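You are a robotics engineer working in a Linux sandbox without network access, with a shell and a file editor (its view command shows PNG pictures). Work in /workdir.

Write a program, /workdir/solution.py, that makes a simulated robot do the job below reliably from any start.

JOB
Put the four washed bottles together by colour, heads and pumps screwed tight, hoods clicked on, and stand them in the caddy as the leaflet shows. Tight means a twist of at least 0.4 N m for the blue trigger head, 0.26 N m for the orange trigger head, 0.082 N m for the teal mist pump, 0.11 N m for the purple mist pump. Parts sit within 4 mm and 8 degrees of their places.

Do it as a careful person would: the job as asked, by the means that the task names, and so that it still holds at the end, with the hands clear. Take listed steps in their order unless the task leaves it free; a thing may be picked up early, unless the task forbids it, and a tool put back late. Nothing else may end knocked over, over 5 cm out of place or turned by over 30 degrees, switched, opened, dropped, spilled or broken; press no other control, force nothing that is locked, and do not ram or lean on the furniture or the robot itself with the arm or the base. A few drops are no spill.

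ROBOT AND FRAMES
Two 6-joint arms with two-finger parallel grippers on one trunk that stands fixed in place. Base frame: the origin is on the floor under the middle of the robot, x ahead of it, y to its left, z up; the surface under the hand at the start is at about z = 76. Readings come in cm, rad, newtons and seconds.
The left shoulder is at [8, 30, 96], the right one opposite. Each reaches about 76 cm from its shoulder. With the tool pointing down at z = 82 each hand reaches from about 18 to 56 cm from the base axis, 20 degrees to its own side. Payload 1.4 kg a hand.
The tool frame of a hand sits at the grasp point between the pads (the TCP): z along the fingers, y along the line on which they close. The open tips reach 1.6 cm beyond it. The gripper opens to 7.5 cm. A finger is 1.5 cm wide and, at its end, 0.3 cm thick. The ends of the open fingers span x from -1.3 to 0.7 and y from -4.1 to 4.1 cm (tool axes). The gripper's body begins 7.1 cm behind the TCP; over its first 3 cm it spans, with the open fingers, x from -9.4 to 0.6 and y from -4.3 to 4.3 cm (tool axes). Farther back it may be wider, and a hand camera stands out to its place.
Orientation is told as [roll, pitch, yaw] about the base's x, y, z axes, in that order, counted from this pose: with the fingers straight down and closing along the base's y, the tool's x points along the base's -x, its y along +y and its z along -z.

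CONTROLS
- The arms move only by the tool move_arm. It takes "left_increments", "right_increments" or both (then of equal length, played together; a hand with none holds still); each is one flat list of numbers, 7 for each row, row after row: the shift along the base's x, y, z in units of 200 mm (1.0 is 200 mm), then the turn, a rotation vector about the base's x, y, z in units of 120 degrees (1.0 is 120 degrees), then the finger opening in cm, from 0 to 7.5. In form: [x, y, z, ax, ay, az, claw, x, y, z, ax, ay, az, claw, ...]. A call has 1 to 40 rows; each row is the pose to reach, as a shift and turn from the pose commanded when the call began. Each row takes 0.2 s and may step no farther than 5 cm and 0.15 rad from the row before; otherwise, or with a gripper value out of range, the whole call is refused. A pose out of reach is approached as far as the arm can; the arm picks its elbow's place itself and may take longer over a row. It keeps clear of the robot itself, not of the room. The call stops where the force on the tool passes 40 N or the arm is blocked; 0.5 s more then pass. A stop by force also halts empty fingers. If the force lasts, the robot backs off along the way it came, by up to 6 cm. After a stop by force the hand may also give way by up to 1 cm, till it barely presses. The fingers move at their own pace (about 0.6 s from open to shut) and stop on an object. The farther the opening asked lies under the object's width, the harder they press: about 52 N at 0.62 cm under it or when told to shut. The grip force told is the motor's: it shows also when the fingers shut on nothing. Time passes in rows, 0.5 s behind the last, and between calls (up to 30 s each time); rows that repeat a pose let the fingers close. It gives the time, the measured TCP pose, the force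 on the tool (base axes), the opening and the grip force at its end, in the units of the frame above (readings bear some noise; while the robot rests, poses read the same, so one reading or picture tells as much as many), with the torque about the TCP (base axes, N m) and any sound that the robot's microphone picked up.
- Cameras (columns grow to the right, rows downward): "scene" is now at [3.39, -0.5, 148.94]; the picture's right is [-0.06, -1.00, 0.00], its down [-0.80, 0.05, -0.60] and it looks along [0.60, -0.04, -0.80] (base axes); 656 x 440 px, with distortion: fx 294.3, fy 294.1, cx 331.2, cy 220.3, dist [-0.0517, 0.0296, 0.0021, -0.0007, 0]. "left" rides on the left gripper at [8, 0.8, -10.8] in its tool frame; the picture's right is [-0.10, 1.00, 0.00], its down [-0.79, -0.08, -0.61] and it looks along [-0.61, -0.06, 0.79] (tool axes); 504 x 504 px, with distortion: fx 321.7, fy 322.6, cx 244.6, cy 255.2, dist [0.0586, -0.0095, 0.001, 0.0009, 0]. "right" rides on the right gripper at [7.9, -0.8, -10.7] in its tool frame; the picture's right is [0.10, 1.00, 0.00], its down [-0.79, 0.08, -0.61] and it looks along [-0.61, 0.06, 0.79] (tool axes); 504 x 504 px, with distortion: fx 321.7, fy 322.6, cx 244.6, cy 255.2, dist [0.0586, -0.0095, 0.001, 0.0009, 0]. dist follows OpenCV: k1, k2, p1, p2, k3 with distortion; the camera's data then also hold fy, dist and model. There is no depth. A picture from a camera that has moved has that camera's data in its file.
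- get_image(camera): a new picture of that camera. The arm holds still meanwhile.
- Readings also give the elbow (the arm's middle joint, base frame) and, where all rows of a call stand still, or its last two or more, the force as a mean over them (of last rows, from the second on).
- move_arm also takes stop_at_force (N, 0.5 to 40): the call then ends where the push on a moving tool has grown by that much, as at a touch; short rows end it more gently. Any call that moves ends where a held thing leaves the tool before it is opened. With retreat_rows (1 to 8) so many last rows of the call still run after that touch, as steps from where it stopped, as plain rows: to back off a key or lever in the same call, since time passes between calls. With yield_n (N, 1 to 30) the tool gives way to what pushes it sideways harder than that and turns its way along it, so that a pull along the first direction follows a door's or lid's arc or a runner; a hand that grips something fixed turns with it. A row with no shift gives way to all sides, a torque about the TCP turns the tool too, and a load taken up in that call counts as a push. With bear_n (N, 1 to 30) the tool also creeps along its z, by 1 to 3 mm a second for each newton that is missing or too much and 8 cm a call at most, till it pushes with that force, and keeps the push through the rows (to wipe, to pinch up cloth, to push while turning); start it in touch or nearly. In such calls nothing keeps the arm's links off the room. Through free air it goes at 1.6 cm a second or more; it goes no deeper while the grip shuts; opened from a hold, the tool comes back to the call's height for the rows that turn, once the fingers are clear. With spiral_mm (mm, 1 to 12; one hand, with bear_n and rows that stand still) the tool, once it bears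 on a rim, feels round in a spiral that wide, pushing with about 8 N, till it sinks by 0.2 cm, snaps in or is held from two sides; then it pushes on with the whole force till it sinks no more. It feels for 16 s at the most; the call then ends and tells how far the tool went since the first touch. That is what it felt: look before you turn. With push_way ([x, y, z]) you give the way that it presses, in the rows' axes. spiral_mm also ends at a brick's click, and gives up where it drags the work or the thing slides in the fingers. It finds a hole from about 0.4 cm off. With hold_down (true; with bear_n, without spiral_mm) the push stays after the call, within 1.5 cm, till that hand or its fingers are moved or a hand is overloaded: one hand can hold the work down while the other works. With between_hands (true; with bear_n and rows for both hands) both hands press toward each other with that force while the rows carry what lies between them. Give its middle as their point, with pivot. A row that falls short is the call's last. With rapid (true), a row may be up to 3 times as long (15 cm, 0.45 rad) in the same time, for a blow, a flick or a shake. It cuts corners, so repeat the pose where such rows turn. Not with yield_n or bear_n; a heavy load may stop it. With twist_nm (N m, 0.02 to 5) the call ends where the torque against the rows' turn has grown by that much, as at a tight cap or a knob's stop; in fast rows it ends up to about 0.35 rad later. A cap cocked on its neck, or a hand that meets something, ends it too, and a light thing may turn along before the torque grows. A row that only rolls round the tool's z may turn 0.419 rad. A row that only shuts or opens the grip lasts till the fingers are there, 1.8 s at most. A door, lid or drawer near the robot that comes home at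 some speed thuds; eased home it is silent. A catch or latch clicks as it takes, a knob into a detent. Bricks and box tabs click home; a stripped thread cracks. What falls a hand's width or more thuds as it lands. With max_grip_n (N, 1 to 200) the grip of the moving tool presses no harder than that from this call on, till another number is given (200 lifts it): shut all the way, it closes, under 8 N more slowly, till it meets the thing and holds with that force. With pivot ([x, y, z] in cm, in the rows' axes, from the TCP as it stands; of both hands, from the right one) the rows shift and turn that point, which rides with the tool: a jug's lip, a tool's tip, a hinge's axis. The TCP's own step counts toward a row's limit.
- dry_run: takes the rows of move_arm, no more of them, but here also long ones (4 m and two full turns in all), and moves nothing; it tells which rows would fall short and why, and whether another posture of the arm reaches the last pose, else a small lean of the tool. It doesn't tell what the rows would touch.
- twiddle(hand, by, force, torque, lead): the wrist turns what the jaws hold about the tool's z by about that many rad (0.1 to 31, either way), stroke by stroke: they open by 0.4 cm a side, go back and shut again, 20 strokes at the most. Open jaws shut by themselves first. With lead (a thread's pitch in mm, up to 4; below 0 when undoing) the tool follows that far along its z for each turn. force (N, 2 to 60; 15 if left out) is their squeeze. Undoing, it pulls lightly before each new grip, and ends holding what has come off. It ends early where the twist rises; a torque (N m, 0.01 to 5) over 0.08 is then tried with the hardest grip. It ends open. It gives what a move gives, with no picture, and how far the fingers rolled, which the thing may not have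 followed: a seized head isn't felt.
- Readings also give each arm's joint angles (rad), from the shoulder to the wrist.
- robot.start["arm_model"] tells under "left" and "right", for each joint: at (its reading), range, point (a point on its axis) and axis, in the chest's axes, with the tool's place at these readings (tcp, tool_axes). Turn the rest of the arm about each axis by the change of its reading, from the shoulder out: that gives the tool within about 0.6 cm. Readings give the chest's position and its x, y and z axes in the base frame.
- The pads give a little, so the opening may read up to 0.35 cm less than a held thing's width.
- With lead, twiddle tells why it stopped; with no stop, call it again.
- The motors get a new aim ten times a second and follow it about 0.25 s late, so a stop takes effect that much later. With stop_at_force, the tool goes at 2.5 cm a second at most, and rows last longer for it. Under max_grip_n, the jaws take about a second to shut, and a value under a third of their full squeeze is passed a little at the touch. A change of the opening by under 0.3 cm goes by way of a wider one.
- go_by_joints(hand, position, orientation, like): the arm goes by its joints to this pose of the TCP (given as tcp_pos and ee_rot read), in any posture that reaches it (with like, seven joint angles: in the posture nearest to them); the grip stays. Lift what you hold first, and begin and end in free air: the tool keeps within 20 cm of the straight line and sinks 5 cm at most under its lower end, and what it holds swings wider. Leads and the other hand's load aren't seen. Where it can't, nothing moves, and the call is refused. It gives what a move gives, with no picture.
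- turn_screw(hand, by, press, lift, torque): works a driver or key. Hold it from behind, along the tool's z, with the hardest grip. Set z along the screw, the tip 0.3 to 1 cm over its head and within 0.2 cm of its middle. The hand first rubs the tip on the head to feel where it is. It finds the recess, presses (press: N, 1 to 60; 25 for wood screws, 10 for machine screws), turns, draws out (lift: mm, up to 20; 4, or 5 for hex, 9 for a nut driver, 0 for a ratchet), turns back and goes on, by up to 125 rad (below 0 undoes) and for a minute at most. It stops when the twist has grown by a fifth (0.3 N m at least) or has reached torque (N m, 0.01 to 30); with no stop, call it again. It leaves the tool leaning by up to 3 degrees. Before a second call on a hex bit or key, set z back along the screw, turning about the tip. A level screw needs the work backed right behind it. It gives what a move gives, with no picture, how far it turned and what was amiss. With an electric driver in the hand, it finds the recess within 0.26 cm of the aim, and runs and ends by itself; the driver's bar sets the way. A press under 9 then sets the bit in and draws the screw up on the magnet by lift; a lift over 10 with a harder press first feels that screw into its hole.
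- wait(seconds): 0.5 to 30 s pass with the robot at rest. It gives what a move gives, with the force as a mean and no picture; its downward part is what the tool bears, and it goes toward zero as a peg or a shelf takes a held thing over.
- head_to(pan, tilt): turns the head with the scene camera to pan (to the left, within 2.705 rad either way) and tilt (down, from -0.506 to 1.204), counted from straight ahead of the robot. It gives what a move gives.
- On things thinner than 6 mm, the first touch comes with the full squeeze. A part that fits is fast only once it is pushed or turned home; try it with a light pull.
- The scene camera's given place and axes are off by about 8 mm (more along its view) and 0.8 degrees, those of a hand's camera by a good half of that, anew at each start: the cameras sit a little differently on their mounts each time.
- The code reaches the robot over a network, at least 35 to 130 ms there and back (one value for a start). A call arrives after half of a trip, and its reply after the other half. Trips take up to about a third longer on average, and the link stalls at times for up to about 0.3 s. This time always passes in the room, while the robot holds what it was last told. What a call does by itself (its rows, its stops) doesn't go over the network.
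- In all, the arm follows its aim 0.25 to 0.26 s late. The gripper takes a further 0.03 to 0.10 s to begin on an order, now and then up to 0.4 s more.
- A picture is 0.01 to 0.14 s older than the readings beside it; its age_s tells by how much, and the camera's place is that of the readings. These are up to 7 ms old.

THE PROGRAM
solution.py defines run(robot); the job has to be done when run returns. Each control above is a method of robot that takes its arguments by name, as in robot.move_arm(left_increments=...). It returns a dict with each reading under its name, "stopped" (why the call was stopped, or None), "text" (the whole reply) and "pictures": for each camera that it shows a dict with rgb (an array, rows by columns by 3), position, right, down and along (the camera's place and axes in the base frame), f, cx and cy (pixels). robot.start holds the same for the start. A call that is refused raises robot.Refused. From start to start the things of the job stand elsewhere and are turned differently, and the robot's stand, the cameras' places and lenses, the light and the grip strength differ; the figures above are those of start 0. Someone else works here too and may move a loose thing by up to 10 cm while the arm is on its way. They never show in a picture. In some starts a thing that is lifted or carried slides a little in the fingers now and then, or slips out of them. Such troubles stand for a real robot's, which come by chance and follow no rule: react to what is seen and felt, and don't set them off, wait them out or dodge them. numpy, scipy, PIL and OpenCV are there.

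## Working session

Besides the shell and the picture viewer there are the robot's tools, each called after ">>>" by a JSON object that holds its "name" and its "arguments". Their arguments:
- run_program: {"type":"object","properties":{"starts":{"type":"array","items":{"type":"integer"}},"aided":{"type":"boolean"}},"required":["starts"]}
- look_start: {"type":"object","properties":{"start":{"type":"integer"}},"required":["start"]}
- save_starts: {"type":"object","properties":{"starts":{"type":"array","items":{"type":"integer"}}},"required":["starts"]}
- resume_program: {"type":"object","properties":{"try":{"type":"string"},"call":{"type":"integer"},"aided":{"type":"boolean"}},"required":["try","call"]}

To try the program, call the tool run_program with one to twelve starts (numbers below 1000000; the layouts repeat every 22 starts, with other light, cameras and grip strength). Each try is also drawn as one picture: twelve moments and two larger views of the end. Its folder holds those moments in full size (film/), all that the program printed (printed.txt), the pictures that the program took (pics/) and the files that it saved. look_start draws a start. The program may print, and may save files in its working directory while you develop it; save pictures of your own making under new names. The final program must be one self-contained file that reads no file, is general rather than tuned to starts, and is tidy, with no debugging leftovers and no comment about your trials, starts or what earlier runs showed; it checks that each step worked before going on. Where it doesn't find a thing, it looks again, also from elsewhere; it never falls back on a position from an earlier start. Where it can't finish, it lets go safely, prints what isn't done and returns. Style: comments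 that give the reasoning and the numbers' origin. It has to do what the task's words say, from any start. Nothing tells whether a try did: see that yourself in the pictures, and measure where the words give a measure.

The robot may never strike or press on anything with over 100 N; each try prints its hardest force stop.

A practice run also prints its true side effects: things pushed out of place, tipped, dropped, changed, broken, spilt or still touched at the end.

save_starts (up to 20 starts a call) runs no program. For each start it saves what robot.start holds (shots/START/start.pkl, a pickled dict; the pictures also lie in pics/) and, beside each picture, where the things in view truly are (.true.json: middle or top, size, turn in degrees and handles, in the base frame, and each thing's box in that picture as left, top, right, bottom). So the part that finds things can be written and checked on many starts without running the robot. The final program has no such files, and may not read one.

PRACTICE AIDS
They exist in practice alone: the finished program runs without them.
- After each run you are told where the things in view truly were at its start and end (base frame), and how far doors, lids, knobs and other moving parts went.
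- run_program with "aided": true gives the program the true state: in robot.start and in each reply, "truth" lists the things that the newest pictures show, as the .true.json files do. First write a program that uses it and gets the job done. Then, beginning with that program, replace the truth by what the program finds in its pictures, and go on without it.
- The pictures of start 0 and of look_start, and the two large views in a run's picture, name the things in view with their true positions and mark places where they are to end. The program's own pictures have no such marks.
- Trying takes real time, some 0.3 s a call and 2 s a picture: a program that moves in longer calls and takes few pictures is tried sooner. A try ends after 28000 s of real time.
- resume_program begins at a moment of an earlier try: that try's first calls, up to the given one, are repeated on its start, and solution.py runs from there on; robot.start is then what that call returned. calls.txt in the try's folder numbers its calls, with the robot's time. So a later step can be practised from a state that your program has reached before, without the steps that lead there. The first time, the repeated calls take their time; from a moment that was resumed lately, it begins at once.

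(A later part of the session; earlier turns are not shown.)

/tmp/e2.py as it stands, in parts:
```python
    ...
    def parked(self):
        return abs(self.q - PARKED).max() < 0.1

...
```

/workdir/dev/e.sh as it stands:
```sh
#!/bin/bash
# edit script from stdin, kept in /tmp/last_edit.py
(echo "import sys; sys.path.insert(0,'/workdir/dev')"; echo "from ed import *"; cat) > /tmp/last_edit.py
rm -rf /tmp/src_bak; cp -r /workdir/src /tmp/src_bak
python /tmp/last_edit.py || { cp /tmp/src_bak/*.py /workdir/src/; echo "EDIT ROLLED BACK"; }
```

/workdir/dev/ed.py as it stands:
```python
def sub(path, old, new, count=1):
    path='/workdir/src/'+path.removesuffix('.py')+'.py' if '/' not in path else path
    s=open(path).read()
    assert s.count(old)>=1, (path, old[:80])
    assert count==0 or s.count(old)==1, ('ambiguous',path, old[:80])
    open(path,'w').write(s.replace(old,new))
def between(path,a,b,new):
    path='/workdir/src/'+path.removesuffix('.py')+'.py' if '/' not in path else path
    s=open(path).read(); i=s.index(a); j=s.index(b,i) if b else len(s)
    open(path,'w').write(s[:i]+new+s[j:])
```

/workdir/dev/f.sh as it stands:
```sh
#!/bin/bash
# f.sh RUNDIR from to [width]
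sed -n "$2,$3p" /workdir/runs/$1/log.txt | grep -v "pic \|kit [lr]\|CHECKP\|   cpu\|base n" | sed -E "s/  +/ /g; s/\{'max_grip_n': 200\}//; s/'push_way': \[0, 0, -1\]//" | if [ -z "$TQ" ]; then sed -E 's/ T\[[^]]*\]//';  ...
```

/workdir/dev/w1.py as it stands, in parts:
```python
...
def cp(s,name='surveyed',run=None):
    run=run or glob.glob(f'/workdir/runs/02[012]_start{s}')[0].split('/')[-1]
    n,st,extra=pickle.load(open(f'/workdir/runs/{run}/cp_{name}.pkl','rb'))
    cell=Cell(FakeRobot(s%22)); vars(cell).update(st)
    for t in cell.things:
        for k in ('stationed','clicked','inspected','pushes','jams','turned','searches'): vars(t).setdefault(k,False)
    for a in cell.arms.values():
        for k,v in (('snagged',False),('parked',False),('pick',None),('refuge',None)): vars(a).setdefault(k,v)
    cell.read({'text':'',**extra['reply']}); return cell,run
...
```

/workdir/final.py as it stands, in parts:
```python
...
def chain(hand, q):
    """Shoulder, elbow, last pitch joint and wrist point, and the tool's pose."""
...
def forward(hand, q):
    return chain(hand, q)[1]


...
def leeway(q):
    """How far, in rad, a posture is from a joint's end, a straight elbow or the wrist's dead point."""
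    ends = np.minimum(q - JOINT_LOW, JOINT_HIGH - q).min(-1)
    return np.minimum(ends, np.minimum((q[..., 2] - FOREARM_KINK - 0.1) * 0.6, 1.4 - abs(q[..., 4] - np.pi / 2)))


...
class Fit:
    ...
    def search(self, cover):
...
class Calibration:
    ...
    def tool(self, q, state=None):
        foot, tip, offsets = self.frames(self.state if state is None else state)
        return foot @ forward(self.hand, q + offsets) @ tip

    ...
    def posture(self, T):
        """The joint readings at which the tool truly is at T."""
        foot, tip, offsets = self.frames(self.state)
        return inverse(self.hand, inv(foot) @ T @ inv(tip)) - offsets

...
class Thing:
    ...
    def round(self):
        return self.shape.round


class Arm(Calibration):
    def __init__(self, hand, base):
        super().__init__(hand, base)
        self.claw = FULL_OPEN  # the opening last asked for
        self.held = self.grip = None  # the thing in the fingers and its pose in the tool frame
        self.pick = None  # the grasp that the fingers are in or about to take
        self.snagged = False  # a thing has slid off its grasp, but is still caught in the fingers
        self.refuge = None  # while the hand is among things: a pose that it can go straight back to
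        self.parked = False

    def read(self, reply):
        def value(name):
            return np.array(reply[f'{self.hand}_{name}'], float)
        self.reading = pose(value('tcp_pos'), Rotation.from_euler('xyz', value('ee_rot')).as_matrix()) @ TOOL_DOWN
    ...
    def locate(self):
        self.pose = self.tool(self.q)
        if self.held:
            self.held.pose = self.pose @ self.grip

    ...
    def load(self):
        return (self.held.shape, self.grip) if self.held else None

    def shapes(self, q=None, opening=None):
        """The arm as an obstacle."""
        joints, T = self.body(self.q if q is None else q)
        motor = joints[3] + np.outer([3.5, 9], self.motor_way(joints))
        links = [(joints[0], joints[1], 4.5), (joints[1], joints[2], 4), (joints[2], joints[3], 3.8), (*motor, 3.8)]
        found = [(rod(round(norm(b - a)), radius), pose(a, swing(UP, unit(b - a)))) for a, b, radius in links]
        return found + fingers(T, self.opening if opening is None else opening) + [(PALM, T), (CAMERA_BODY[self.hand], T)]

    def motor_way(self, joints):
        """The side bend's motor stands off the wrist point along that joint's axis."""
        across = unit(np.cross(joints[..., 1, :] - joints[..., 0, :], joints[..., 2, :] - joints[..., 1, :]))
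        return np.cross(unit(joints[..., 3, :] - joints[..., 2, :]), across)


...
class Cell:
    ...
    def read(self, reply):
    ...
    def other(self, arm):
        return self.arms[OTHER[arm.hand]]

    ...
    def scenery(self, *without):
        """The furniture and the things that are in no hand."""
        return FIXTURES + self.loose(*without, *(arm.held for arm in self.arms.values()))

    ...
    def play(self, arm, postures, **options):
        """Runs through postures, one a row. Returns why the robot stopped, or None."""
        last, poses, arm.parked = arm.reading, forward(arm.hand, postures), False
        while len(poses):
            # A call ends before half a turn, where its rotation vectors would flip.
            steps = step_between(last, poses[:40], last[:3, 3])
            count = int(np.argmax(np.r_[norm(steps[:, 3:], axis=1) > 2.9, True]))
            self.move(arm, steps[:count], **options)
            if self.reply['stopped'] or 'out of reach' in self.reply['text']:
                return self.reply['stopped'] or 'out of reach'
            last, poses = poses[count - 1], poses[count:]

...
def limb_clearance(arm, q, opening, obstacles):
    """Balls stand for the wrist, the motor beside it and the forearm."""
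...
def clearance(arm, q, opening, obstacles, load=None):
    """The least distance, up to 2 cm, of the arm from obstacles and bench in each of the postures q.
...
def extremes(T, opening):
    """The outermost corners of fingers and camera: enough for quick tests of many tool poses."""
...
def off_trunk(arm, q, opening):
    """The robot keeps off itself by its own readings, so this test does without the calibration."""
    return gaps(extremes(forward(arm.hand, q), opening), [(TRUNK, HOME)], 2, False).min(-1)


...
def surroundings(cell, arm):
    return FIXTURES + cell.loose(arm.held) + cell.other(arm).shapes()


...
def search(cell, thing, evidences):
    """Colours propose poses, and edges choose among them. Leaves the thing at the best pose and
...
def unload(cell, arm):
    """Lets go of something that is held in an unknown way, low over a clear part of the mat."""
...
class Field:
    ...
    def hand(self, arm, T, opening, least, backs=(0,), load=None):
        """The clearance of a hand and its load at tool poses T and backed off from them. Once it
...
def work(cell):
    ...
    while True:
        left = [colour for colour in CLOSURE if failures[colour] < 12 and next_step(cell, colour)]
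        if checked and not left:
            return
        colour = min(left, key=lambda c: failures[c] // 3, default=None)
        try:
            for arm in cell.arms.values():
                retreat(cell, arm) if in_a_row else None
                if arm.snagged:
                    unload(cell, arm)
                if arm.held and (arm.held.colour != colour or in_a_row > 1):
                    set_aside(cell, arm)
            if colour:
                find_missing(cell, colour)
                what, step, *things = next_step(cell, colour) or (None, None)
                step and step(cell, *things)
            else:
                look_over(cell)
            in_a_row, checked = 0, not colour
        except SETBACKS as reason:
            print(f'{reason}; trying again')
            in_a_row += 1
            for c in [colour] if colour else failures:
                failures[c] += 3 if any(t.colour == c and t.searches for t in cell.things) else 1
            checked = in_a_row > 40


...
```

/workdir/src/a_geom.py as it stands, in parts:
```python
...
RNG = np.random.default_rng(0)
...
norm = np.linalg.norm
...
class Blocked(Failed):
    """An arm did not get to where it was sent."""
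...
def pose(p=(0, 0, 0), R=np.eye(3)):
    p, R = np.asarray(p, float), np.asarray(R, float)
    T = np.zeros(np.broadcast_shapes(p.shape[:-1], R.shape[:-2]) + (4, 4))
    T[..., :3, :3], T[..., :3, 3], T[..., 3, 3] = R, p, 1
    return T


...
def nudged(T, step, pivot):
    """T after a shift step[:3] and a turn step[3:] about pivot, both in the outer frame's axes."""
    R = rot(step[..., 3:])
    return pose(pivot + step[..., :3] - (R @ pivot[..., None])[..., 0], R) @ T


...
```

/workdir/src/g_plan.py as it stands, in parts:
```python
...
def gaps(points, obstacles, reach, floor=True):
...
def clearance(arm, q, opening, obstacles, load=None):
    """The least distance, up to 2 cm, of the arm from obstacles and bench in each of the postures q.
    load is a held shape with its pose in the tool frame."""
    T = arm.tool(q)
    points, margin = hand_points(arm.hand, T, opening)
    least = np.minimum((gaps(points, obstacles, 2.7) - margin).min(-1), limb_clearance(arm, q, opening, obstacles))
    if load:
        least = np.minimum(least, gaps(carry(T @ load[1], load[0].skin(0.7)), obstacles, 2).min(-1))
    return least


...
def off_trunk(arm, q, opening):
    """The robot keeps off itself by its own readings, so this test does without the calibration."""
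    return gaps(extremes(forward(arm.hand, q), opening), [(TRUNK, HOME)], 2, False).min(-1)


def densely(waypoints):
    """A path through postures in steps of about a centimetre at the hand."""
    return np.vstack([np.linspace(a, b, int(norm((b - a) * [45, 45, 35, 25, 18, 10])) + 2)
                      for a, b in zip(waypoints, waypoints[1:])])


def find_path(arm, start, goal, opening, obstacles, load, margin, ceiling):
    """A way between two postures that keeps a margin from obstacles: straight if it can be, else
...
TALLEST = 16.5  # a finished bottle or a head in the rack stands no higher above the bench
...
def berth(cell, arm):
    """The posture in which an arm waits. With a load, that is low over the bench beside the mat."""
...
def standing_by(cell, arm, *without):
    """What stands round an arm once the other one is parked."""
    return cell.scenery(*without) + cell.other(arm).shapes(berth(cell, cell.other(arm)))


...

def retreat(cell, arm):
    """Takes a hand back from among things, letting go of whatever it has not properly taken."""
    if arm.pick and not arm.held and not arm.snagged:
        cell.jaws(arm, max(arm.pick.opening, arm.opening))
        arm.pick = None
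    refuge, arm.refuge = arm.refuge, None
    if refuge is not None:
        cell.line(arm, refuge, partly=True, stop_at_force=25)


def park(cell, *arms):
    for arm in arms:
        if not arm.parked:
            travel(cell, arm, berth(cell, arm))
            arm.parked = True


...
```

```bash
cd /workdir; sed -n 400,535p src/g_plan.py; cat src/b_arm.py
```

```text
def find_transfer(cell, thing, lift, goal):
    """The best Pick, with its goal pose, that takes a thing to the goal in one grasp, or None."""
    found = []
    for arm in cell.free_arms() if len(goal.poses) else ():
        obstacles = standing_by(cell, arm, thing)
        grasps = Grasps(thing.shape, thing.pose, 30000, goal)
        grasps.keep(reachable(arm, thing.pose @ grasps.tool, grasps.opening, lift) > 0.06)
        keep_serving(arm, grasps, goal, obstacles)
        picks = find_picks(arm, thing.shape, thing.pose, lift, obstacles, grasps)
        for pick, place, merit in zip(picks, *find_places(picks, goal, obstacles)) if picks else ():
            pick.goal, pick.merit = place, pick.merit + merit
            found += [pick] * bool(merit > -np.inf)
    return max(found, key=lambda p: p.merit, default=None)


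def find_route(cell, thing, goal):
    """The first Pick on a thing's way to the goal, and whether it leads right there. Failing
    that it leads to a place from which one more grasp does, or two more."""
    lift = lift_needed(cell, thing, thing.pose)
    for regrasps in range(3 if lift else 0):
        goal = stopovers(cell, thing, goal) if regrasps else goal
        pick = find_transfer(cell, thing, lift, goal)
        if pick:
            return pick, not regrasps
    return None, False


def find_place(cell, arm, goal):
    """The best pose of the goal for what an arm holds, or None."""
    arm.pick.tool = inv(arm.grip)
    if len(goal.poses) and goal.allows(arm.pick.what) and (not goal.from_above or angle(-arm.grip[:3, 2], UP) < 0.25):
        place, merit = find_places([arm.pick], goal, standing_by(cell, arm, arm.held), least=0.4)
        return place[0] if merit[0] > -np.inf else None


def on_mat(cell, thing, count, attitudes):
    """Random poses on the mat, each with one of some attitudes (tilt and roll in degrees), and
    how far each stays from everything else. For a held thing, only those that its arm reaches."""
    arm = cell.holder(thing)
    tries = count * (12 if arm else 1)
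    tilt, roll = np.transpose(np.array(attitudes)[RNG.integers(len(attitudes), size=tries)]) * DEG
    places = RNG.uniform(*zip(MAT_X, MAT_Y, (-np.pi, np.pi)), (tries, 3))
    T = laid(thing.shape, np.c_[places, tilt, roll, np.zeros(tries)])
    if arm:
        T = T[np.argsort(reachable(arm, T @ inv(arm.grip), np.full(tries, arm.pick.opening), 3) < 0.05, kind='stable')[:count]]
    # What lies may roll a little, so it stays farther from the mat's edge.
    border = np.where(T[:, 2, 2] < 0.99, 2.5 if thing.round else 1, 0.5)
    T = T[ground(carry(T, thing.shape.corners[::3]), -border[:, None]).min(1) == MAT_TOP]
    points = carry(T, thing.shape.skin(1.5))
    gap = np.minimum(gaps(points, cell.scenery(thing), 5, False), gaps(points, [(TRUNK, cell.base)], 5, False))
    # Under a rack there is room, but no way in from above.
    gap = np.minimum(gap, gaps(points * [1, 1, 0] + 84.2 * UP, [(PUMP_RACK, HOME), (HEAD_RACK, pose(-2.2 * UP))], 5, False)).min(1)
    return T[gap > 1.5], gap[gap > 1.5]


def attitudes(cell, thing):
    """How a thing rests by itself on the mat, as tilt and roll. A round one lies on any side: it
    keeps its present roll, or takes one at which the fingers that hold it are level."""
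    arm = cell.holder(thing)
    if not thing.round:
        rolls = [-90, 90]
    elif arm:
        rolls = np.arctan2(*arm.grip[1, :2]) / DEG + np.array([0, 180])
    else:
        rolls = [np.arctan2(thing.pose[2, 1], -thing.pose[2, 0]) / DEG]
    return [(102 if thing.kinds == ('head',) else 90, roll) for roll in rolls] + [(0, 0)] * (thing.kinds[0] not in TUBE)


def stopovers(cell, thing, goal=None):
    """Places to set a thing down from which a new grasp takes it on to the goal, the better the
    more easily. Standing is better than lying, since it cannot roll."""
    T, gap = on_mat(cell, thing, 1500, attitudes(cell, thing))
    T, gap = T[:250], gap[:250]
    merits = 0.4 * gap + 3 * np.maximum(T[:, 2, 2], 0) - 0.02 * norm(T[:, :3, 3] - thing.middle, axis=1)
    onward = np.full(len(T), float(goal is None))
    for arm in cell.arms.values() if goal and len(goal.poses) else ():
        for lying in np.unique(T[:, 2, :3].round(3), axis=0):
            alike = np.flatnonzero(norm(T[:, 2, :3] - lying, axis=1) < 0.01)
            grasps = Grasps(thing.shape, T[alike[0]], 6000, goal)
            grasps.keep(above_bench(T[alike[0]] @ grasps.tool, grasps.opening) > 0.2)
            keep_serving(arm, grasps, goal, cell.scenery(thing))
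            grasps.keep(np.argsort(-grasps.merit - RNG.uniform(0, 2, len(grasps.tool)))[:400])
            if len(grasps.tool):
                grasps.keep((grasps.fits(arm.hand, thing.shape, slice(None)) > 0.2) & ~np.isin(grasps.what, MAKESHIFT))
            if len(grasps.tool):
                ease = serving(arm, grasps, T[alike], 3)
                onward[alike] = np.maximum(onward[alike], (ease > 0.1).any(1) + np.minimum((ease > 0.2).mean(1), 0.3) * 4)
    return Goal(T[onward > 0], 3, (merits + 3 * onward)[onward > 0], stopover=True)


TOP_GRASP = {'pump': LOOSE['pump'] + 0.7, 'head': LOOSE['head'] + 4.4}  # the TCP above a bottle's bottom
MAT_STROKE = 3.4  # most of the wrist's roll


def unrolled(arm, T, grip):
    """Poses of a thing held with that grip, turned about its axis till the wrist's roll is in mid-range."""
    for _ in range(2):
        T = T @ spin(2, -SIDE[arm.hand] * arm.posture(T @ inv(grip))[..., 5])
    return T


def stations(cell, bottle):
    """Places all along the mat to stand a bottle at for work from straight above, by either hand
    through a whole stroke, with their merits, and whether the first is where it stands already."""
    T, gap = on_mat(cell, bottle, 1200, [(0, 0)])
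    obstacles = cell.scenery(bottle)
    stays = bottle.standing and abs(bottle.pose[2, 3] - ground(bottle.middle)) < 0.3 and not cell.holder(bottle)
    if stays:
        T, gap = np.r_[[bottle.pose], T], np.r_[gaps(carry(bottle.pose, bottle.shape.skin(1.5)), obstacles, 5, False).min(), gap]
    grip = inv(pose(TOP_GRASP[CLOSURE[bottle.colour]] * UP) @ TOOL_DOWN)
    merits = np.full(len(T), -np.inf)
    for arm in cell.arms.values():
        tools = unrolled(arm, T, grip)[:, None] @ spin(2, np.linspace(-1, 1, 5) * MAT_STROKE / 2) @ inv(grip)
        ease = np.minimum(leeway(arm.posture(tools)), leeway(arm.posture(backed(tools, BACK + 1.5)))).min(1)
        i = np.flatnonzero(ease > 0.1)[:120]
        if len(i):
            free = clearance(arm, arm.posture(tools[i].reshape(-1, 4, 4)), 4.5, obstacles).reshape(len(i), -1).min(1)
            # Farther from the bench's edge, a bottle that is knocked over stays on it.
            merit = (10 * np.minimum(ease[i], 0.25) + free + 0.3 * gap[i] - 0.01 * abs(T[i, 1, 3] + 3)
                     - 0.1 * np.maximum(BENCH_X[0] + 13 - T[i, 0, 3], 0))
            merits[i] = np.maximum(merits[i], np.where(free > 0.8, merit, -np.inf))
    least = max(merits.max() - 1.5, 0)
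    stays = stays and merits[0] > (0 if bottle.stationed else least - 0.6)
    if stays:
        merits[0] = max(merits[0], least - 0.6) + 2.5  # what moving it would cost
    order = np.argsort(-merits)[:np.sum(merits > least)]
    best = order[np.sort(np.unique(T[order, 1, 3] // 5, return_index=True)[1])]
    if not len(best):
        raise Failed(f'no place to work on the {bottle}')
    return T[best], merits[best], stays


# ---------------------------------------------------------------------------------------------
# Arm kinematics. Lengths and joint ranges are those of robot.start["arm_model"]; the joint that
# cannot move is left out. A yaw joint carries three parallel pitch joints, then a side bend and
# a roll whose axes meet in the wrist point, so the inverse has a closed form.
# ---------------------------------------------------------------------------------------------

SIDE = {'left': 1, 'right': -1}
OTHER = {'left': 'right', 'right': 'left'}
JOINT_LOW = np.array([-2.583, -1.536, 0.035, -1.536, 0.035, -2.059])
JOINT_HIGH = np.array([3.019, 2.059, 3.054, 1.536, 3.107, 2.059])
UPPER_ARM, FOREARM, FOREARM_KINK, WRIST_LINK = 26.4, 25.22, 0.2402, 7.39
WRIST = np.array([-4.37, 0, -16.66])  # the wrist point in the tool frame
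TOOL_DOWN = np.diag([-1.0, 1, -1, 1])


def chain(hand, q):
    """Shoulder, elbow, last pitch joint and wrist point, and the tool's pose."""
    q, s = np.moveaxis(np.asarray(q, float), -1, 0), SIDE[hand]
    azimuth, pitch = -s * q[0], q[1] + q[2] + q[3]

    def link(length, a):
        return length * np.stack([np.sin(a) * np.cos(azimuth), np.sin(a) * np.sin(azimuth), np.cos(a)], -1)
    links = [link(2, np.pi / 2 + 0 * pitch) + [6, 30 * s, 96], link(UPPER_ARM, q[1]),
             link(FOREARM, q[1] + q[2] - FOREARM_KINK), link(WRIST_LINK, pitch)]
    joints = np.cumsum(np.stack(links, -2), -2)
    T = spin(2, azimuth) @ spin(1, pitch - np.pi) @ spin(0, s * (q[4] - np.pi / 2)) @ spin(2, s * q[5]) @ TOOL_DOWN
    T[..., :3, 3] = joints[..., 3, :] - T[..., :3, :3] @ WRIST
    return joints, T


def forward(hand, q):
    return chain(hand, q)[1]


def inverse(hand, T):
    """Joint angles for a tool pose. Out of reach, the elbow comes out beyond its range."""
    s = SIDE[hand]
    x, y, h = np.moveaxis(at(T, WRIST) - [6, 30 * s, 96], -1, 0)
    azimuth = np.arctan2(y, x)
    local = spin(2, -azimuth) @ T
    pitch = np.arctan2(local[..., 0, 2], local[..., 2, 2]) % (2 * np.pi)
    bend = np.arcsin(np.clip(local[..., 1, 2], -1, 1))
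    rest = spin(0, -bend) @ spin(1, np.pi - pitch) @ local @ TOOL_DOWN
    r, h = np.hypot(x, y) - 2 - WRIST_LINK * np.sin(pitch), h - WRIST_LINK * np.cos(pitch)
    fold = (r * r + h * h - UPPER_ARM ** 2 - FOREARM ** 2) / (2 * UPPER_ARM * FOREARM)
    elbow = np.arccos(np.clip(fold, -1, 1))
    shoulder = np.arctan2(r, h) - np.arctan2(FOREARM * np.sin(elbow), UPPER_ARM + FOREARM * np.cos(elbow))
    elbow = np.where(fold < 1, elbow + FOREARM_KINK, -fold)
    return np.stack([-s * azimuth, shoulder, elbow, pitch - shoulder - elbow, np.pi / 2 + s * bend,
                     s * np.arctan2(rest[..., 1, 0], rest[..., 0, 0])], -1)


def leeway(q):
    """How far, in rad, a posture is from a joint's end, a straight elbow or the wrist's dead point."""
    ends = np.minimum(q - JOINT_LOW, JOINT_HIGH - q).min(-1)
    return np.minimum(ends, np.minimum((q[..., 2] - FOREARM_KINK - 0.1) * 0.6, 1.4 - abs(q[..., 4] - np.pi / 2)))
```

```bash
cd /workdir; grep -o "(row [0-9]*: [^;)]*" -h runs/0{2[4-9],3}*/log.txt | sed -E 's/row [0-9]+: //; s/[0-9.]+ cm//' | sort | uniq -c | sort -rn | head; grep -l "meet the robot" runs/0{2[4-9],3}*/log.txt | tr '\n' ' '; cat > dev/w9.py <<'EOF'
from w1 import *
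import re
for log in sorted(glob.glob('/workdir/runs/03*/log.txt')+glob.glob('/workdir/runs/02[79]*/log.txt')):
    L=open(log).read().split('\n'); run=log.split('/')[-2]
    for i,l in enumerate(L):
        if 'meet the robot' in l and 'FAILED' in L[i+1]:
            name=L[i+2].split()[1]
            n,st,extra=pickle.load(open(f'/workdir/runs/{run}/cp_{name}.pkl','rb'))
            arm=st['arms']['right' if 'right hand out' in l else 'left']
            j,T=chain(arm.hand,arm.q); way=arm.motor_way(j); e=extremes(T,arm.opening)
            k=np.argmin(np.maximum(e[:,0]-PLATE[0],e[:,2]-PLATE[1]))
            print(run,name,arm.hand[0],'q',arm.q,'tcp',T[:3,3].round(1),'wrist',j[3].round(1),'bend',j[2].round(1),'way',way.round(1),'ext',k,e[k].round(1),re.search('short by [0-9.]+',l)[0])
EOF
cd dev; python w9.py
```

```text
     25 (the arm would meet the robot's body
     16 (the arm would meet the other arm
      3 (joint 4 at its end (1 is at the shoulder
      1 (the arm can't take that pose from this posture
runs/027_start47/log.txt runs/029_start60/log.txt runs/030_start61/log.txt runs/030_start62/log.txt runs/032_start81/log.txt runs/032_start88/log.txt runs/033_start90/log.txt 030_start62 f2 l q [ 1.37  1.12  1.04  0.87  2.33 -1.74] tcp [ 30.7 -18.   82.4] wrist [ 16.  -19.2  91.4] bend [ 15.9 -18.4  98.7] way [ 0.2 -1.   0.1] ext 6 [ 19.9 -12.7  80. ] short by 1.7
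032_start81 f8 r q [ 1.29  1.04  1.49 -0.28  2.52 -1.25] tcp [36.  16.9 82.7] wrist [19.5 17.5 87.8] bend [18.  12.  92.5] way [0.2 0.6 0.8] ext 13 [26.2  6.3 87.7] short by 0.8
032_start88 f4 r q [ 1.34  1.24  1.15 -1.01  2.79 -0.24] tcp [35.4 25.7 89.3] wrist [18.6 24.  92.5] bend [16.9 16.9 91. ] way [-0.  -0.2  1. ] ext 13 [23.  25.8 80.4] short by 0.7
033_start90 f1 r q [ 1.15  0.63  2.23  0.36  2.63 -1.51] tcp [ 33.1 -10.2  83.8] wrist [18.1 -2.9 88.1] bend [18.3 -2.4 95.5] way [ 0.4  0.9 -0.1] ext 2 [ 22.8 -10.3  78.5] short by 0.6
033_start90 f2 r q [ 1.06  0.57  2.41  0.16  2.63 -1.61] tcp [ 33.5 -15.3  83.3] wrist [18.9 -7.2 87.6] bend [18.9 -7.2 95. ] way [0.5 0.9 0. ] ext 2 [ 23.2 -14.9  78.1] short by 0.4
033_start90 f3 r q [ 1.19  0.69  2.1   0.37  2.64 -1.59] tcp [33.8 -5.8 83.7] wrist [18.3  0.4 87.9] bend [18.3  0.6 95.3] way [ 0.4  0.9 -0. ] ext 2 [23.5 -6.7 78.4] short by 0.5
033_start90 f4 r q [ 1.05  0.5   2.52  0.    2.63 -1.73] tcp [ 33.1 -16.1  84. ] wrist [18.  -8.9 88.3] bend [17.6 -9.6 95.6] way [0.5 0.9 0.1] ext 2 [ 22.9 -16.2  78.7] short by 0.5
033_start90 f5 r q [ 1.18  0.56  2.32  0.24  2.63 -1.64] tcp [32.4 -9.6 84.6] wrist [16.8 -3.7 88.9] bend [16.7 -3.9 96.3] way [0.4 0.9 0. ] ext 2 [ 22.2 -10.7  79.4] short by 0.9
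033_start90 f6 r q [ 1.22  0.63  2.17  0.37  2.63 -1.57] tcp [32.5 -6.6 84.6] wrist [16.9 -0.7 88.9] bend [17.  -0.5 96.3] way [ 0.3  0.9 -0. ] ext 2 [22.3 -7.6 79.3] short by 0.9
033_start90 f7 r q [ 1.2   0.66  2.13  0.45  2.63 -1.5 ] tcp [32.7 -7.4 84.4] wrist [17.4 -0.7 88.6] bend [17.7 -0.  96. ] way [ 0.4  0.9 -0.1] ext 2 [22.5 -8.  79.1] short by 0.6
033_start90 f8 r q [ 1.    0.49  2.57  0.04  2.64 -1.66] tcp [ 32.6 -19.5  83.8] wrist [ 18.3 -10.9  88. ] bend [ 18.1 -11.2  95.4] way [0.5 0.8 0. ] ext 2 [ 22.4 -18.8  78.5] short by 0.7
033_start90 f9 r q [ 1.22  0.68  2.08  0.5   2.63 -1.48] tcp [32.5 -5.9 84.6] wrist [17.1  0.6 88.9] bend [17.4  1.3 96.2] way [ 0.3  0.9 -0.1] ext 2 [22.3 -6.6 79.3] short by 0.6
033_start90 f10 r q [ 1.2   0.75  1.98  0.56  2.63 -1.45] tcp [33.6 -5.2 83.8] wrist [18.5  2.  88. ] bend [18.8  2.9 95.3] way [ 0.4  0.9 -0.1] ext 2 [23.3 -5.5 78.5] short by 0.3
033_start90 f11 r q [ 1.24  0.71  1.99  0.6   2.63 -1.44] tcp [32.2 -4.5 84.8] wrist [16.9  2.1 89. ] bend [17.3  3.2 96.3] way [ 0.3  0.9 -0.2] ext 2 [22.  -5.3 79.5] short by 0.7
033_start90 f12 r q [ 1.21  0.74  1.97  0.68  2.62 -1.32] tcp [32.5 -6.4 84.2] wrist [17.8  1.5 88.4] bend [18.4  3.2 95.6] way [ 0.3  0.9 -0.3] ext 2 [22.2 -6.2 78.9] short by 0.4
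```

```bash
cd /workdir; L=$(grep -n "FAILED no clear" runs/033_start89/log.txt | head -1 | cut -d: -f1); bash dev/f.sh 033_start89 $((L-26)) $((L+22)) 200; grep -n "FAILED" runs/033_start89/log.txt | head -3; grep -h "would meet the other arm" runs/0{2[7-9],3}*/log.txt | cut -c1-60 | head -20; grep -l "would meet the other arm" runs/0{2[4-9],3}*/log.txt
```

```text
 fit168 blue head n175 sup0.77 d[ 0.07 -0.03 0.05] r[ 0.2 0.1 -0.1] -> [-13.22 -16.33 88.78] ax[ 0.01 -0.01 1. ] 
 fit169 blue head n176 sup0.77 d[ 0.07 -0.03 0.04] r[ 0.2 0.2 -0.2] -> [-13.22 -16.33 88.78] ax[ 0.01 -0.01 1. ] 
 COMPARE 1 (0.25, 5) [ 0.07 -0.03 0.04 0.2 0.16 -0.18] [0.06 0.04 0.05 0.35 0.37 0.53]
 #575 t1007.3 l n2 p[35.8, -31.42, 89.8] F[2.7, -6.3, -0.9] o3.22/58.0 
 #576 t1008.2 l n2 p[35.76, -31.3, 89.53] F[-0.8, 5.0, 0.9] o3.22/58.4 
 #577 t1009.2 l n2 p[35.73, -31.46, 89.23] F[0.3, -0.9, 0.6] o3.22/57.7 {'stop_at_force': 20} 
 #578 t1010.5 l n4 p[35.77, -31.52, 89.08] F[-0.1, 0.7, 4.2] o3.22/57.8 {'bear_n': 4, } 
 SEAT [0. 0. 0.] [ 0.12 -0.13 11.61]
 #579 t1011.5 l n2 p[35.81, -31.44, 89.21] F[1.1, -3.8, 1.4] o3.22/57.9 
 #580 t1012.5 l n2 p[35.88, -31.33, 89.22] F[-0.7, 3.8, 1.2] o3.22/58.1 
 #581 t1013.4 l n2 p[35.92, -31.32, 89.3] F[0.2, -0.4, -0.6] o3.22/58.5 
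 #582 t1014.5 l n2 p[35.85, -31.35, 89.34] F[-0.1, 1.3, -0.5] o3.22/58.2 
 #583 t1015.4 l n2 p[35.95, -31.33, 89.38] F[-0.3, 1.9, -1.0] o3.22/58.5 
 #584 t1016.4 l n2 p[35.87, -31.37, 88.91] F[-0.4, -1.1, 0.4] o3.22/58.1 {'stop_at_force': 20} 
 #585 t1017.8 l n4 p[35.94, -31.28, 88.32] F[-3.9, 11.2, 5.0] o3.22/57.8 {'bear_n': 4, } 
 SEAT [0.2 0. 0. ] [ 0.29 0.07 10.97]
 #586 t1018.7 l n1 p[35.95, -31.38, 88.31] F[-1.0, 3.3, 1.5] o3.92/0.1  
 #587 t1020.5 l n6 p[31.58, -29.96, 87.68] F[1.7, -8.3, -3.6] o3.92/0.0 
 fit170 blue head n204 sup0.98 d[ 0.04 -0.14 -0.02] r[0.9 0.6 0.1] -> [-13.19 -16.45 87.52] ax[-0.01 -0. 1. ] 
 STEP screw the blue head on
 PICK blue head right shroud m6.5 op+2.2 z4.7 | tilt0 az24 p[-13.2 -16.5 92.2] lw0.50
 #589 t1025.5 l n3 p[30.36, -29.43, 88.61] F[1.4, -7.5, -3.2] o3.92/0.1 {'stop_at_force': 10} 
 FAILED no clear way for the left arm
 #590 t1026.7 l n3 p[31.45, -30.03, 88.87] F[-2.3, 7.9, 2.0] o3.92/0.1 {'stop_at_force': 25} 
 STEP screw the blue head on
 PICK blue head right shroud m6.5 op+2.2 z4.1 | tilt0 az24 p[-13.2 -16.5 91.6] lw0.53
 #591 t1031.3 l n3 p[30.83, -29.76, 89.01] F[0.9, -3.0, -2.5] o3.92/0.0 {'stop_at_force': 10} ['left hand out of reach, approached as far as the arm can: row 2 (row 2: the arm would meet the other arm
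 FAILED no clear way for the left arm
 STEP screw the blue head on
 PICK blue head right shroud m6.5 op+2.2 z4.9 | tilt0 az24 p[-13.2 -16.5 92.4] lw0.50
 #592 t1035.9 l n3 p[30.75, -29.76, 89.12] F[0.7, -3.7, -1.3] o3.92/0.1 {'stop_at_force': 10} ['left hand out of reach, approached as far as the arm can: row 1 (row 1: the arm would meet the other arm
 FAILED no clear way for the left arm
 STEP screw the orange head on
 #593 t1040.3 l n3 p[30.74, -29.76, 89.12] F[0.5, -2.3, -2.0] o3.92/0.0 {'stop_at_force': 10} ['left hand out of reach, approached as far as the arm can: row 1 (row 1: the arm would meet the other arm
 #594 t1045.0 l n3 p[30.73, -29.75, 89.13] F[0.2, -2.4, -0.9] o3.92/0.0 {'stop_at_force': 10} ['left hand out of reach, approached as far as the arm can: row 1 (row 1: the arm would meet the other arm
 #595 t1049.6 l n3 p[30.73, -29.75, 89.14] F[0.0, -1.9, -1.5] o3.92/0.1 {'stop_at_force': 10} ['left hand out of reach, approached as far as the arm can: row 1 (row 1: the arm would meet the other arm
744:   FAILED the fingers missed the purple hood
1063:   FAILED no clear way for the left arm
1071:   FAILED no clear way for the left arm
 #591 t1031.3  l n3 p[30.83, -29.76, 89.01] F[0.9, -3.0, -2.
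 #592 t1035.9  l n3 p[30.75, -29.76, 89.12] F[0.7, -3.7, -1.
 #593 t1040.3  l n3 p[30.74, -29.76, 89.12] F[0.5, -2.3, -2.
 #594 t1045.0  l n3 p[30.73, -29.75, 89.13] F[0.2, -2.4, -0.
 #595 t1049.6  l n3 p[30.73, -29.75, 89.14] F[0.0, -1.9, -1.
 #596 t1054.4  l n3 p[30.73, -29.75, 89.15] F[0.4, -1.4, -0.
 #597 t1059.0  l n3 p[30.73, -29.76, 89.16] F[0.1, -1.3, -0.
 #598 t1063.3  l n3 p[30.73, -29.76, 89.17] F[0.2, -1.9, -0.
 #599 t1072.9  l n3 p[30.73, -29.75, 89.18] F[-0.4, 0.5, -0.
 #600 t1082.2  l n3 p[30.72, -29.75, 89.2] F[0.2, -0.1, -0.3
 #601 t1092.8  l n3 p[30.72, -29.75, 89.21] F[0.1, -0.9, -0.
 #602 t1097.3  l n3 p[30.72, -29.75, 89.21] F[0.3, 0.2, -0.4
 #603 t1101.9  l n3 p[30.72, -29.75, 89.22] F[0.6, 0.9, -0.8
 #604 t1106.5  l n3 p[30.72, -29.75, 89.22] F[-0.3, -1.1, -0
 #605 t1116.8  l n3 p[30.72, -29.75, 89.23] F[0.1, -0.1, 0.2
 #606 t1126.5  l n3 p[30.72, -29.75, 89.23] F[0.1, 0.6, 0.1]
runs/033_start89/log.txt
```

```bash
cd /workdir/dev; cat > w10.py <<'EOF'
from w1 import *
for name in ('s14','f2','f3','f6'):
  try: cell,_=cp(89,name,'033_start89')
  except Exception as e: print(name,e); continue
  arm=cell.arms['left']; q=arm.q[None]
  j,T=chain(arm.hand,arm.q); print(name,'q',arm.q,'wrist',j[3].round(1),'bend',j[2].round(1),'elbow',j[1].round(1),'way',arm.motor_way(j).round(2),'z',T[:3,2],'lee',leeway(arm.q).round(2))
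  print('  all',clearance(arm,q,arm.opening,surroundings(cell,arm)),'scenery',clearance(arm,q,arm.opening,cell.scenery()),'trunk',off_trunk(arm,q,arm.opening),'limb',limb_clearance(arm,q,arm.opening,surroundings(cell,arm)),[clearance(arm,q,arm.opening,[o]).round(2)[0] for o in cell.other(arm).shapes()])
print(chain('right',PARKED)[0])
EOF
python w10.py; grep -n "PICK\|STEP" ../runs/033_start89/log.txt | sed -n 22,36p | cut -c1-170
```

```text
s14 q [-0.9  -0.2   1.69  1.01  1.57  0.01] wrist [ 21.7  49.6 123.8] bend [ 19.   46.2 129.7] elbow [  4.   27.5 121.9] way [0.5  0.63 0.6 ] z [ 0.37  0.47 -0.8 ] lee 0.53
  all [2.] scenery [2.] trunk [2.] limb [2.] [np.float64(2.0), np.float64(2.0), np.float64(2.0), np.float64(2.0), np.float64(2.0), np.float64(2.0), np.float64(2.0), np.float64(2.0)]
f2 q [ 1.42  1.17  1.16 -0.71  2.7   0.01] wrist [ 14.5 -24.9  93.4] bend [ 13.4 -17.6  93.7] elbow [ 10.    4.  106.3] way [ 0.01 -0.05  1.  ] z [ 0.96 -0.28 -0.02] lee 0.27
  all [-0.53] scenery [0.02] trunk [0.02] limb [-0.53] [np.float64(-0.53), np.float64(0.02), np.float64(0.02), np.float64(0.02), np.float64(0.02), np.float64(0.02), np.float64(0.02), np.float64(0.02)]
f3 q [ 1.41  1.19  1.13 -0.73  2.7   0.  ] wrist [ 14.8 -25.2  93.5] bend [ 13.7 -17.9  93.6] elbow [ 10.2   3.9 105.9] way [ 0.   -0.02  1.  ] z [ 0.96 -0.28 -0.01] lee 0.27
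  all [-0.73] scenery [0.46] trunk [0.46] limb [-0.73] [np.float64(-0.73), np.float64(0.46), np.float64(0.46), np.float64(0.46), np.float64(0.46), np.float64(0.46), np.float64(0.46), np.float64(0.46)]
f6 q [ 1.41  1.18  1.14 -0.73  2.7   0.  ] wrist [ 14.7 -25.2  93.6] bend [ 13.6 -17.9  93.8] elbow [ 10.1   3.9 106. ] way [ 0.   -0.02  1.  ] z [ 0.96 -0.28 -0.01] lee 0.27
  all [-0.8] scenery [0.34] trunk [0.34] limb [-0.8] [np.float64(-0.8), np.float64(0.34), np.float64(0.34), np.float64(0.34), np.float64(0.34), np.float64(0.34), np.float64(0.34), np.float64(0.34)]
[[  7.24 -31.57  96.  ]
 [  3.98 -27.46 121.87]
 [ 18.91 -46.27 129.59]
 [ 21.66 -49.73 123.67]]
730:   PICK purple hood right hood m22.6 op+2.2 z2.8 | tilt0 az-56 p[-15.1 -25.   79.6] lw0.96 -> tilt0 az-126 p[-12.8 -15.2  88.6] lw0.60
756:   STEP put the purple hood on
759:   PICK purple hood right hood m22.7 op+2.2 z2.5 | tilt1 az6 p[-11.6 -32.7  79.1] lw0.89 -> tilt0 az-126 p[-12.8 -15.2  88.3] lw0.62
796:   STEP stand the purple bottle in the caddy
799:   PICK purple bottle right collar m11.1 op+2.2 z9.0 | tilt9 az27 p[-13.  -15.3  85.6] lw0.88 -> tilt9 az-61 p[-0.1 -2.7 86.4] lw0.49
858:   STEP screw the blue head on
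861:   PICK blue head right tube m2.4 op+2.2 z-8.7 | tilt55 az16 p[ -8.2 -27.4  80.6] lw0.63
904:   PICK blue body left body m6.4 op+1.9 z4.8 | tilt62 az-66 p[ 3.1 28.4 81.6] lw0.60 -> tilt62 az-62 p[-13.8 -15.3  81.4] lw0.46
959:   PICK blue head left collar m13.9 op+0.6 z0.5 | tilt18 az-75 p[-1.6 31.1 78.8] lw0.70 -> tilt88 az-87 p[-13.3 -15.8  88. ] lw0.58
1058:   STEP screw the blue head on
1061:   PICK blue head right shroud m6.5 op+2.2 z4.7 | tilt0 az24 p[-13.2 -16.5  92.2] lw0.50
1066:   STEP screw the blue head on
1069:   PICK blue head right shroud m6.5 op+2.2 z4.1 | tilt0 az24 p[-13.2 -16.5  91.6] lw0.53
1073:   STEP screw the blue head on
1076:   PICK blue head right shroud m6.5 op+2.2 z4.9 | tilt0 az24 p[-13.2 -16.5  92.4] lw0.50
```

```bash
cd /workdir; grep -n "travel(\|standing_by\|surroundings\|off_trunk" src/*.py | cut -c1-150; grep -n "class Blocked" -B3 -A6 src/a_geom.py; grep -n "SETBACKS =" src/*.py; grep -n "MB" runs/033_start107/log.txt | awk '{print $1,$5}' | tr '\n' ' '; grep -n "STEP" runs/033_start107/log.txt | tr '\n' ' ' | cut -c1-900
```

```text
src/f_cell.py:266:        """Finds the caddy and its surroundings anywhere in front of the robot, and so the robot's
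src/g_plan.py:41:    return np.minimum(gaps(np.stack(balls, 1), obstacles, 6.3).min(-1) - 4.3, off_trunk(arm, q, opening))
src/g_plan.py:70:def off_trunk(arm, q, opening):
src/g_plan.py:125:def surroundings(cell, arm):
src/g_plan.py:149:def standing_by(cell, arm, *without):
src/g_plan.py:154:def travel(cell, arm, goal):
src/g_plan.py:158:    around = arm.opening, surroundings(cell, arm), arm.load
src/g_plan.py:186:            travel(cell, arm, berth(cell, arm))
src/g_plan.py:405:        obstacles = standing_by(cell, arm, thing)
src/g_plan.py:432:        place, merit = find_places([arm.pick], goal, standing_by(cell, arm, arm.held), least=0.4)
src/g_sight.py:33:        obstacles = standing_by(cell, arm) + list(beside)
src/g_sight.py:45:            travel(cell, arm, posture)
src/g_track.py:151:        travel(cell, arm, here)
src/h_hands.py:26:    gap = [clearance(arm, hovers, jaws, surroundings(cell, arm), arm.load) for jaws in (opening, arm.opening)]
src/h_hands.py:30:    travel(cell, arm, hovers[np.argmax(np.where(leeway(hovers) > 0.04, np.min(gap, 0).clip(max=0.8), -9))])
src/h_hands.py:34:    travel(cell, arm, arm.posture(backed(where(), BACK)))
src/h_hands.py:95:    travel(cell, arm, arm.posture(shifted(place() @ inv(arm.grip), (drop + 0.8) * UP)))
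src/h_hands.py:131:    travel(cell, arm, arm.posture(shifted(T, 14 * UP)))
src/i_shift.py:388:            picks += find_picks(arm, thing.shape, thing.pose, 0, standing_by(cell, arm, thing), grasps, 20)[:4]
src/i_shift.py:418:        if lift and any(find_picks(a, thing.shape, thing.pose, lift, standing_by(cell, a, thing),
src/j_screw.py:226:    travel(cell, arm, arm.posture(start @ inv(arm.grip)))
src/j_screw.py:228:    travel(cell, other, other.posture(backed(bottle.pose @ pick.tool, 6.5)))
src/k_job.py:42:        leeways, gap = reachable(arm, T, opening, 3), room(arm, T, opening, opening, 0, standing_by(cell, arm, bottle))
21-    """A step did not work; the caller looks again and tries anew."""
22-
23-
24:class Blocked(Failed):
25-    """An arm did not get to where it was sent."""
26-
27-
28-# The planners draw random samples. One that comes up empty or singular has failed like any step.
29-SETBACKS = (Failed, IndexError, ValueError)
30-
src/a_geom.py:29:SETBACKS = (Failed, IndexError, ValueError)
42: 261 171: 343 226: 343 268: 344 310: 344 375: 344 500: 344 556: 344 611: 344 673: 344 768: 344 826: 344 860: 344 923: 344 1005: 526 1173: 526 1216: 526 1296: 526 1383:cpu  41:   STEP screw the teal pump on 170:   STEP tighten the teal pump 225:   STEP put the teal hood on 267:   STEP put the teal hood on 309:   STEP stand the teal bottle in the caddy 374:   STEP screw the purple pump on 499:   STEP tighten the purple pump 555:   STEP put the purple hood on 610:   STEP stand the purple bottle in the caddy 672:   STEP screw the blue head on 767:   STEP screw the blue head on 825:   STEP screw the blue head on 859:   STEP tighten the blue head 922:   STEP stand the blue bottle in the caddy 1004:   STEP screw the orange head on 1172:   STEP screw the orange head on 1215:   STEP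 tighten the orange head 1295:   STEP stand the orange bottle in the caddy 
```

```bash
cd /workdir; cat src/e_calib.py | sed -n 1,62p
```

```text
# ---------------------------------------------------------------------------------------------
# Where a hand truly is. The readings are off by degrees, mostly as if each joint's zero were
# wrong, so a Kalman filter learns those offsets from every picture that shows the furniture.
# ---------------------------------------------------------------------------------------------

class Calibration:
    """The state: joint offsets, a step of the arm's foot, a step of the tool, and the joints'
    play, which is forgotten as they move on. The spreads are those seen over many postures."""

    PLAY = 0.13 * DEG

    def __init__(self, hand, base):
        self.hand, self.base, self.mount = hand, base, MOUNT[hand]
        self.state, self.last = np.zeros(24), np.zeros(6)
        self.cover = np.diag(np.r_[[1.4 * DEG] * 4, [2 * DEG] * 2, [1.1] * 3, [0.5 * DEG] * 3,
                                   [0.06] * 3, [0.25 * DEG] * 3, [self.PLAY] * 6] ** 2)
        # Whatever the offsets, the fingertips are read nearly right in the middle of the workspace.
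        q = inverse(hand, pose([40, 25 * SIDE[hand], 88]) @ TOOL_DOWN)
        self.learn(q, self.tool(q), np.linalg.inv(spread([0.9, 0.9, 0.6], 30)), self.tool(q)[:3, 3])

    def frames(self, state):
        return nudged(self.base, state[6:12], at(self.base, [40, 15 * SIDE[self.hand], 90])), \
            nudged(HOME, state[12:18], np.zeros(3)), state[:6] + state[18:]

    def tool(self, q, state=None):
        foot, tip, offsets = self.frames(self.state if state is None else state)
        return foot @ forward(self.hand, q + offsets) @ tip

    def body(self, q):
        """The places of the joints and the tool's pose, for one posture or many."""
        foot, tip, offsets = self.frames(self.state)
        joints, T = chain(self.hand, q + offsets)
        return carry(foot, joints), foot @ T @ tip

    def posture(self, T):
        """The joint readings at which the tool truly is at T."""
        foot, tip, offsets = self.frames(self.state)
        return inverse(self.hand, inv(foot) @ T @ inv(tip)) - offsets

    def moved_to(self, q):
        keep = np.r_[np.ones(18), np.exp(-abs(q - self.last) / 0.15)]
        self.state, self.last = self.state * keep, q
        self.cover = self.cover * np.outer(keep, keep) + np.diag((1 - keep ** 2) * self.PLAY ** 2)

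    def slope(self, q, pivot):
        T = self.tool(q)
        trials = np.array([self.tool(q, self.state + 1e-4 * e) for e in np.eye(24)])
        return step_between(T, trials, pivot).T / 1e-4

    def doubt(self, q, pivot):
        """Covariance of the tool's pose, as a step about pivot."""
        slope = self.slope(q, pivot)
        return slope @ self.cover @ slope.T

    def learn(self, q, T, weight, pivot):
        slope = self.slope(q, pivot)
        gain = self.cover @ slope.T @ np.linalg.inv(weight @ slope @ self.cover @ slope.T + np.eye(6)) @ weight
        self.state = self.state + gain @ step_between(self.tool(q), T, pivot)
        self.cover = self.cover - gain @ slope @ self.cover
        self.cover = (self.cover + self.cover.T) / 2
```

```bash
cd /workdir; bash dev/e.sh <<'EOF'
sub('g_plan','''    load is a held shape with its pose in the tool frame."""
    T = arm.tool(q)
''','''    load is a held shape with its pose in the tool frame."""
    if len(q) > 600:  # in parts, to spare memory
        parts = zip(*(np.array_split(rows, 8) for rows in (q, opening + np.zeros(len(q)))))
        return np.concatenate([clearance(arm, *part, obstacles, load) for part in parts])
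    T = arm.tool(q)
''')
sub('g_plan','''    """The robot keeps off itself by its own readings, so this test does without the calibration."""
    return gaps(extremes(forward(arm.hand, q), opening), [(TRUNK, HOME)], 2, False).min(-1)
''','''    """The robot keeps off itself by its own readings, so this test does without the calibration.
    It stops the wrist's joints up to 2.7 cm short of TRUNK."""
    joints, T = chain(arm.hand, q)
    hand, wrist = (gaps(points, [(TRUNK, HOME)], 7, False).min(-1) for points in (extremes(T, opening), joints[:, 2:]))
    return np.minimum(hand, wrist - 3) - arm.shy
''')
sub('g_plan','''    """What stands round an arm once the other one is parked."""
    return cell.scenery(*without) + cell.other(arm).shapes(berth(cell, cell.other(arm)))
''','''    """What stands round an arm once the other one is parked. Work is planned with a wide berth round
    that one's shoulder, where the readings err most and the robot soon stops the arm."""
    other = cell.other(arm)
    shoulder = rod(40, 11), cell.base @ pose([6, 30 * SIDE[other.hand], 70])
    return cell.scenery(*without) + other.shapes(berth(cell, other)) + [shoulder]
''')
between('g_plan','def travel(','def retreat(','''def ease_out(cell, arm, around):
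    """Of many short moves from a tight spot, takes the one that gains most room, rather upward."""
    ends = arm.posture(np.array([nudged(arm.pose, step, arm.pose[:3, 3])
                                 for step in RNG.normal(size=(200, 6)) * [1.2, 1.2, 1.2, 0.05, 0.05, 0.05]]))
    gain = sum(clearance(arm, arm.q + part * (ends - arm.q), *around) for part in (0.3, 0.6, 1))
    merits = gain + 0.3 * arm.tool(ends)[:, 2, 3] + 30 * np.minimum(leeway(ends), 0.05)
    cell.follow(arm, densely([arm.q, ends[merits.argmax()]]), 0.35, stop_at_force=12)


def travel(cell, arm, goal):
    """While something is lost it may stand anywhere, so the hand then goes over the top if it can."""
    if arm.refuge is not None and norm((arm.refuge - arm.pose)[:3, 3]) > 1.5:
        retreat(cell, arm)
    for _ in range(4):
        around = arm.opening, surroundings(cell, arm), arm.load
        for margin, ceiling in [(1.2, TALLEST)] * cell.wary + [(1.2, 0), (0.4, 0)]:
            path = find_path(arm, arm.q, goal, *around, margin, ceiling)
            if path is not None:
                arm.refuge = None
                stopped = cell.follow(arm, path, 0.4 if margin < 1 else 0.7 if arm.held else 1)
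                if stopped:
                    raise Blocked(f'the {arm.hand} arm stopped on its way: {stopped}')
                return
        if clearance(arm, arm.q[None], *around)[0] > 0.5:
            break
        ease_out(cell, arm, around)
    raise Blocked(f'no clear way for the {arm.hand} arm')


''')
sub('f_cell','''        self.parked = False

    def read(self, reply):
        def value''','''        self.parked = False
        self.shy = 0.0  # a further margin from the trunk, after the robot has stopped the arm there

    def read(self, reply):
        def value''')
sub('f_cell','''            if self.reply['stopped'] or 'out of reach' in self.reply['text']:
''','''            arm.shy = min(arm.shy + 0.6 * ("meet the robot's body" in self.reply['text']), 1.8)
            if self.reply['stopped'] or 'out of reach' in self.reply['text']:
''')
sub('k_job','''                if arm.snagged:
                    unload(cell, arm)''','''                if arm.snagged or arm.held and in_a_row > 5:
                    unload(cell, arm)''')
sub('k_job','''            in_a_row, checked = 0, not colour
''','''            in_a_row, checked = 0, not colour
            for arm in cell.arms.values():
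                arm.shy = 0.0
''')
EOF
sed -n '/def between/,/^$/p' dev/ed.py; grep -n "def retreat" src/g_plan.py; grep -n "def nudged" -A8 src/a_geom.py
sed -i "s/(('snagged',False),/(('shy',0.0),('snagged',False),/; s/'turned','searches')/'turned','searches','losses')/" dev/w1.py
cd dev; cat > w10.py <<'EOF'
from w1 import *
import lib
for name in ('f2','f6'):
  cell,_=cp(89,name,'033_start89'); arm=cell.arms['left']; arm.refuge=None
  def follow(a,path,speed=1,**o):
      d=a.tool(path[-1])[:3,3]-a.pose[:3,3]
      a.q=path[-1]; a.locate(); print('  follow',len(path),speed,d.round(1),clearance(a,a.q[None],a.opening,surroundings(cell,a)))
  cell.follow=follow; t=time.time()
  park(cell,arm); print(time.time()-t)
cell,_=cp(90,'f2','033_start90'); arm=cell.arms['right']; print(clearance(arm,arm.q[None],arm.opening,surroundings(cell,arm)))
EOF
python w10.py
```

```text
def between(path,a,b,new):
    path='/workdir/src/'+path.removesuffix('.py')+'.py' if '/' not in path else path
    s=open(path).read(); i=s.index(a); j=s.index(b,i) if b else len(s)
    open(path,'w').write(s[:i]+new+s[j:])
192:def retreat(cell, arm):
86:def nudged(T, step, pivot):
87-    """T after a shift step[:3] and a turn step[3:] about pivot, both in the outer frame's axes."""
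88-    R = rot(step[..., 3:])
89-    return pose(pivot + step[..., :3] - (R @ pivot[..., None])[..., 0], R) @ T
90-
91-
92-def step_between(A, B, pivot):
93-    """The step with which nudged() takes A to B."""
94-    D = B @ inv(A)
  follow 135 0.4 [-4.8 84.1 19.8] [2.]
2.9148037433624268
  follow 13 0.35 [0.3 0.9 2.3] [1.26]
  follow 132 1 [-5.3 83.6 17. ] [2.]
3.5100677013397217
[-0.95]
```

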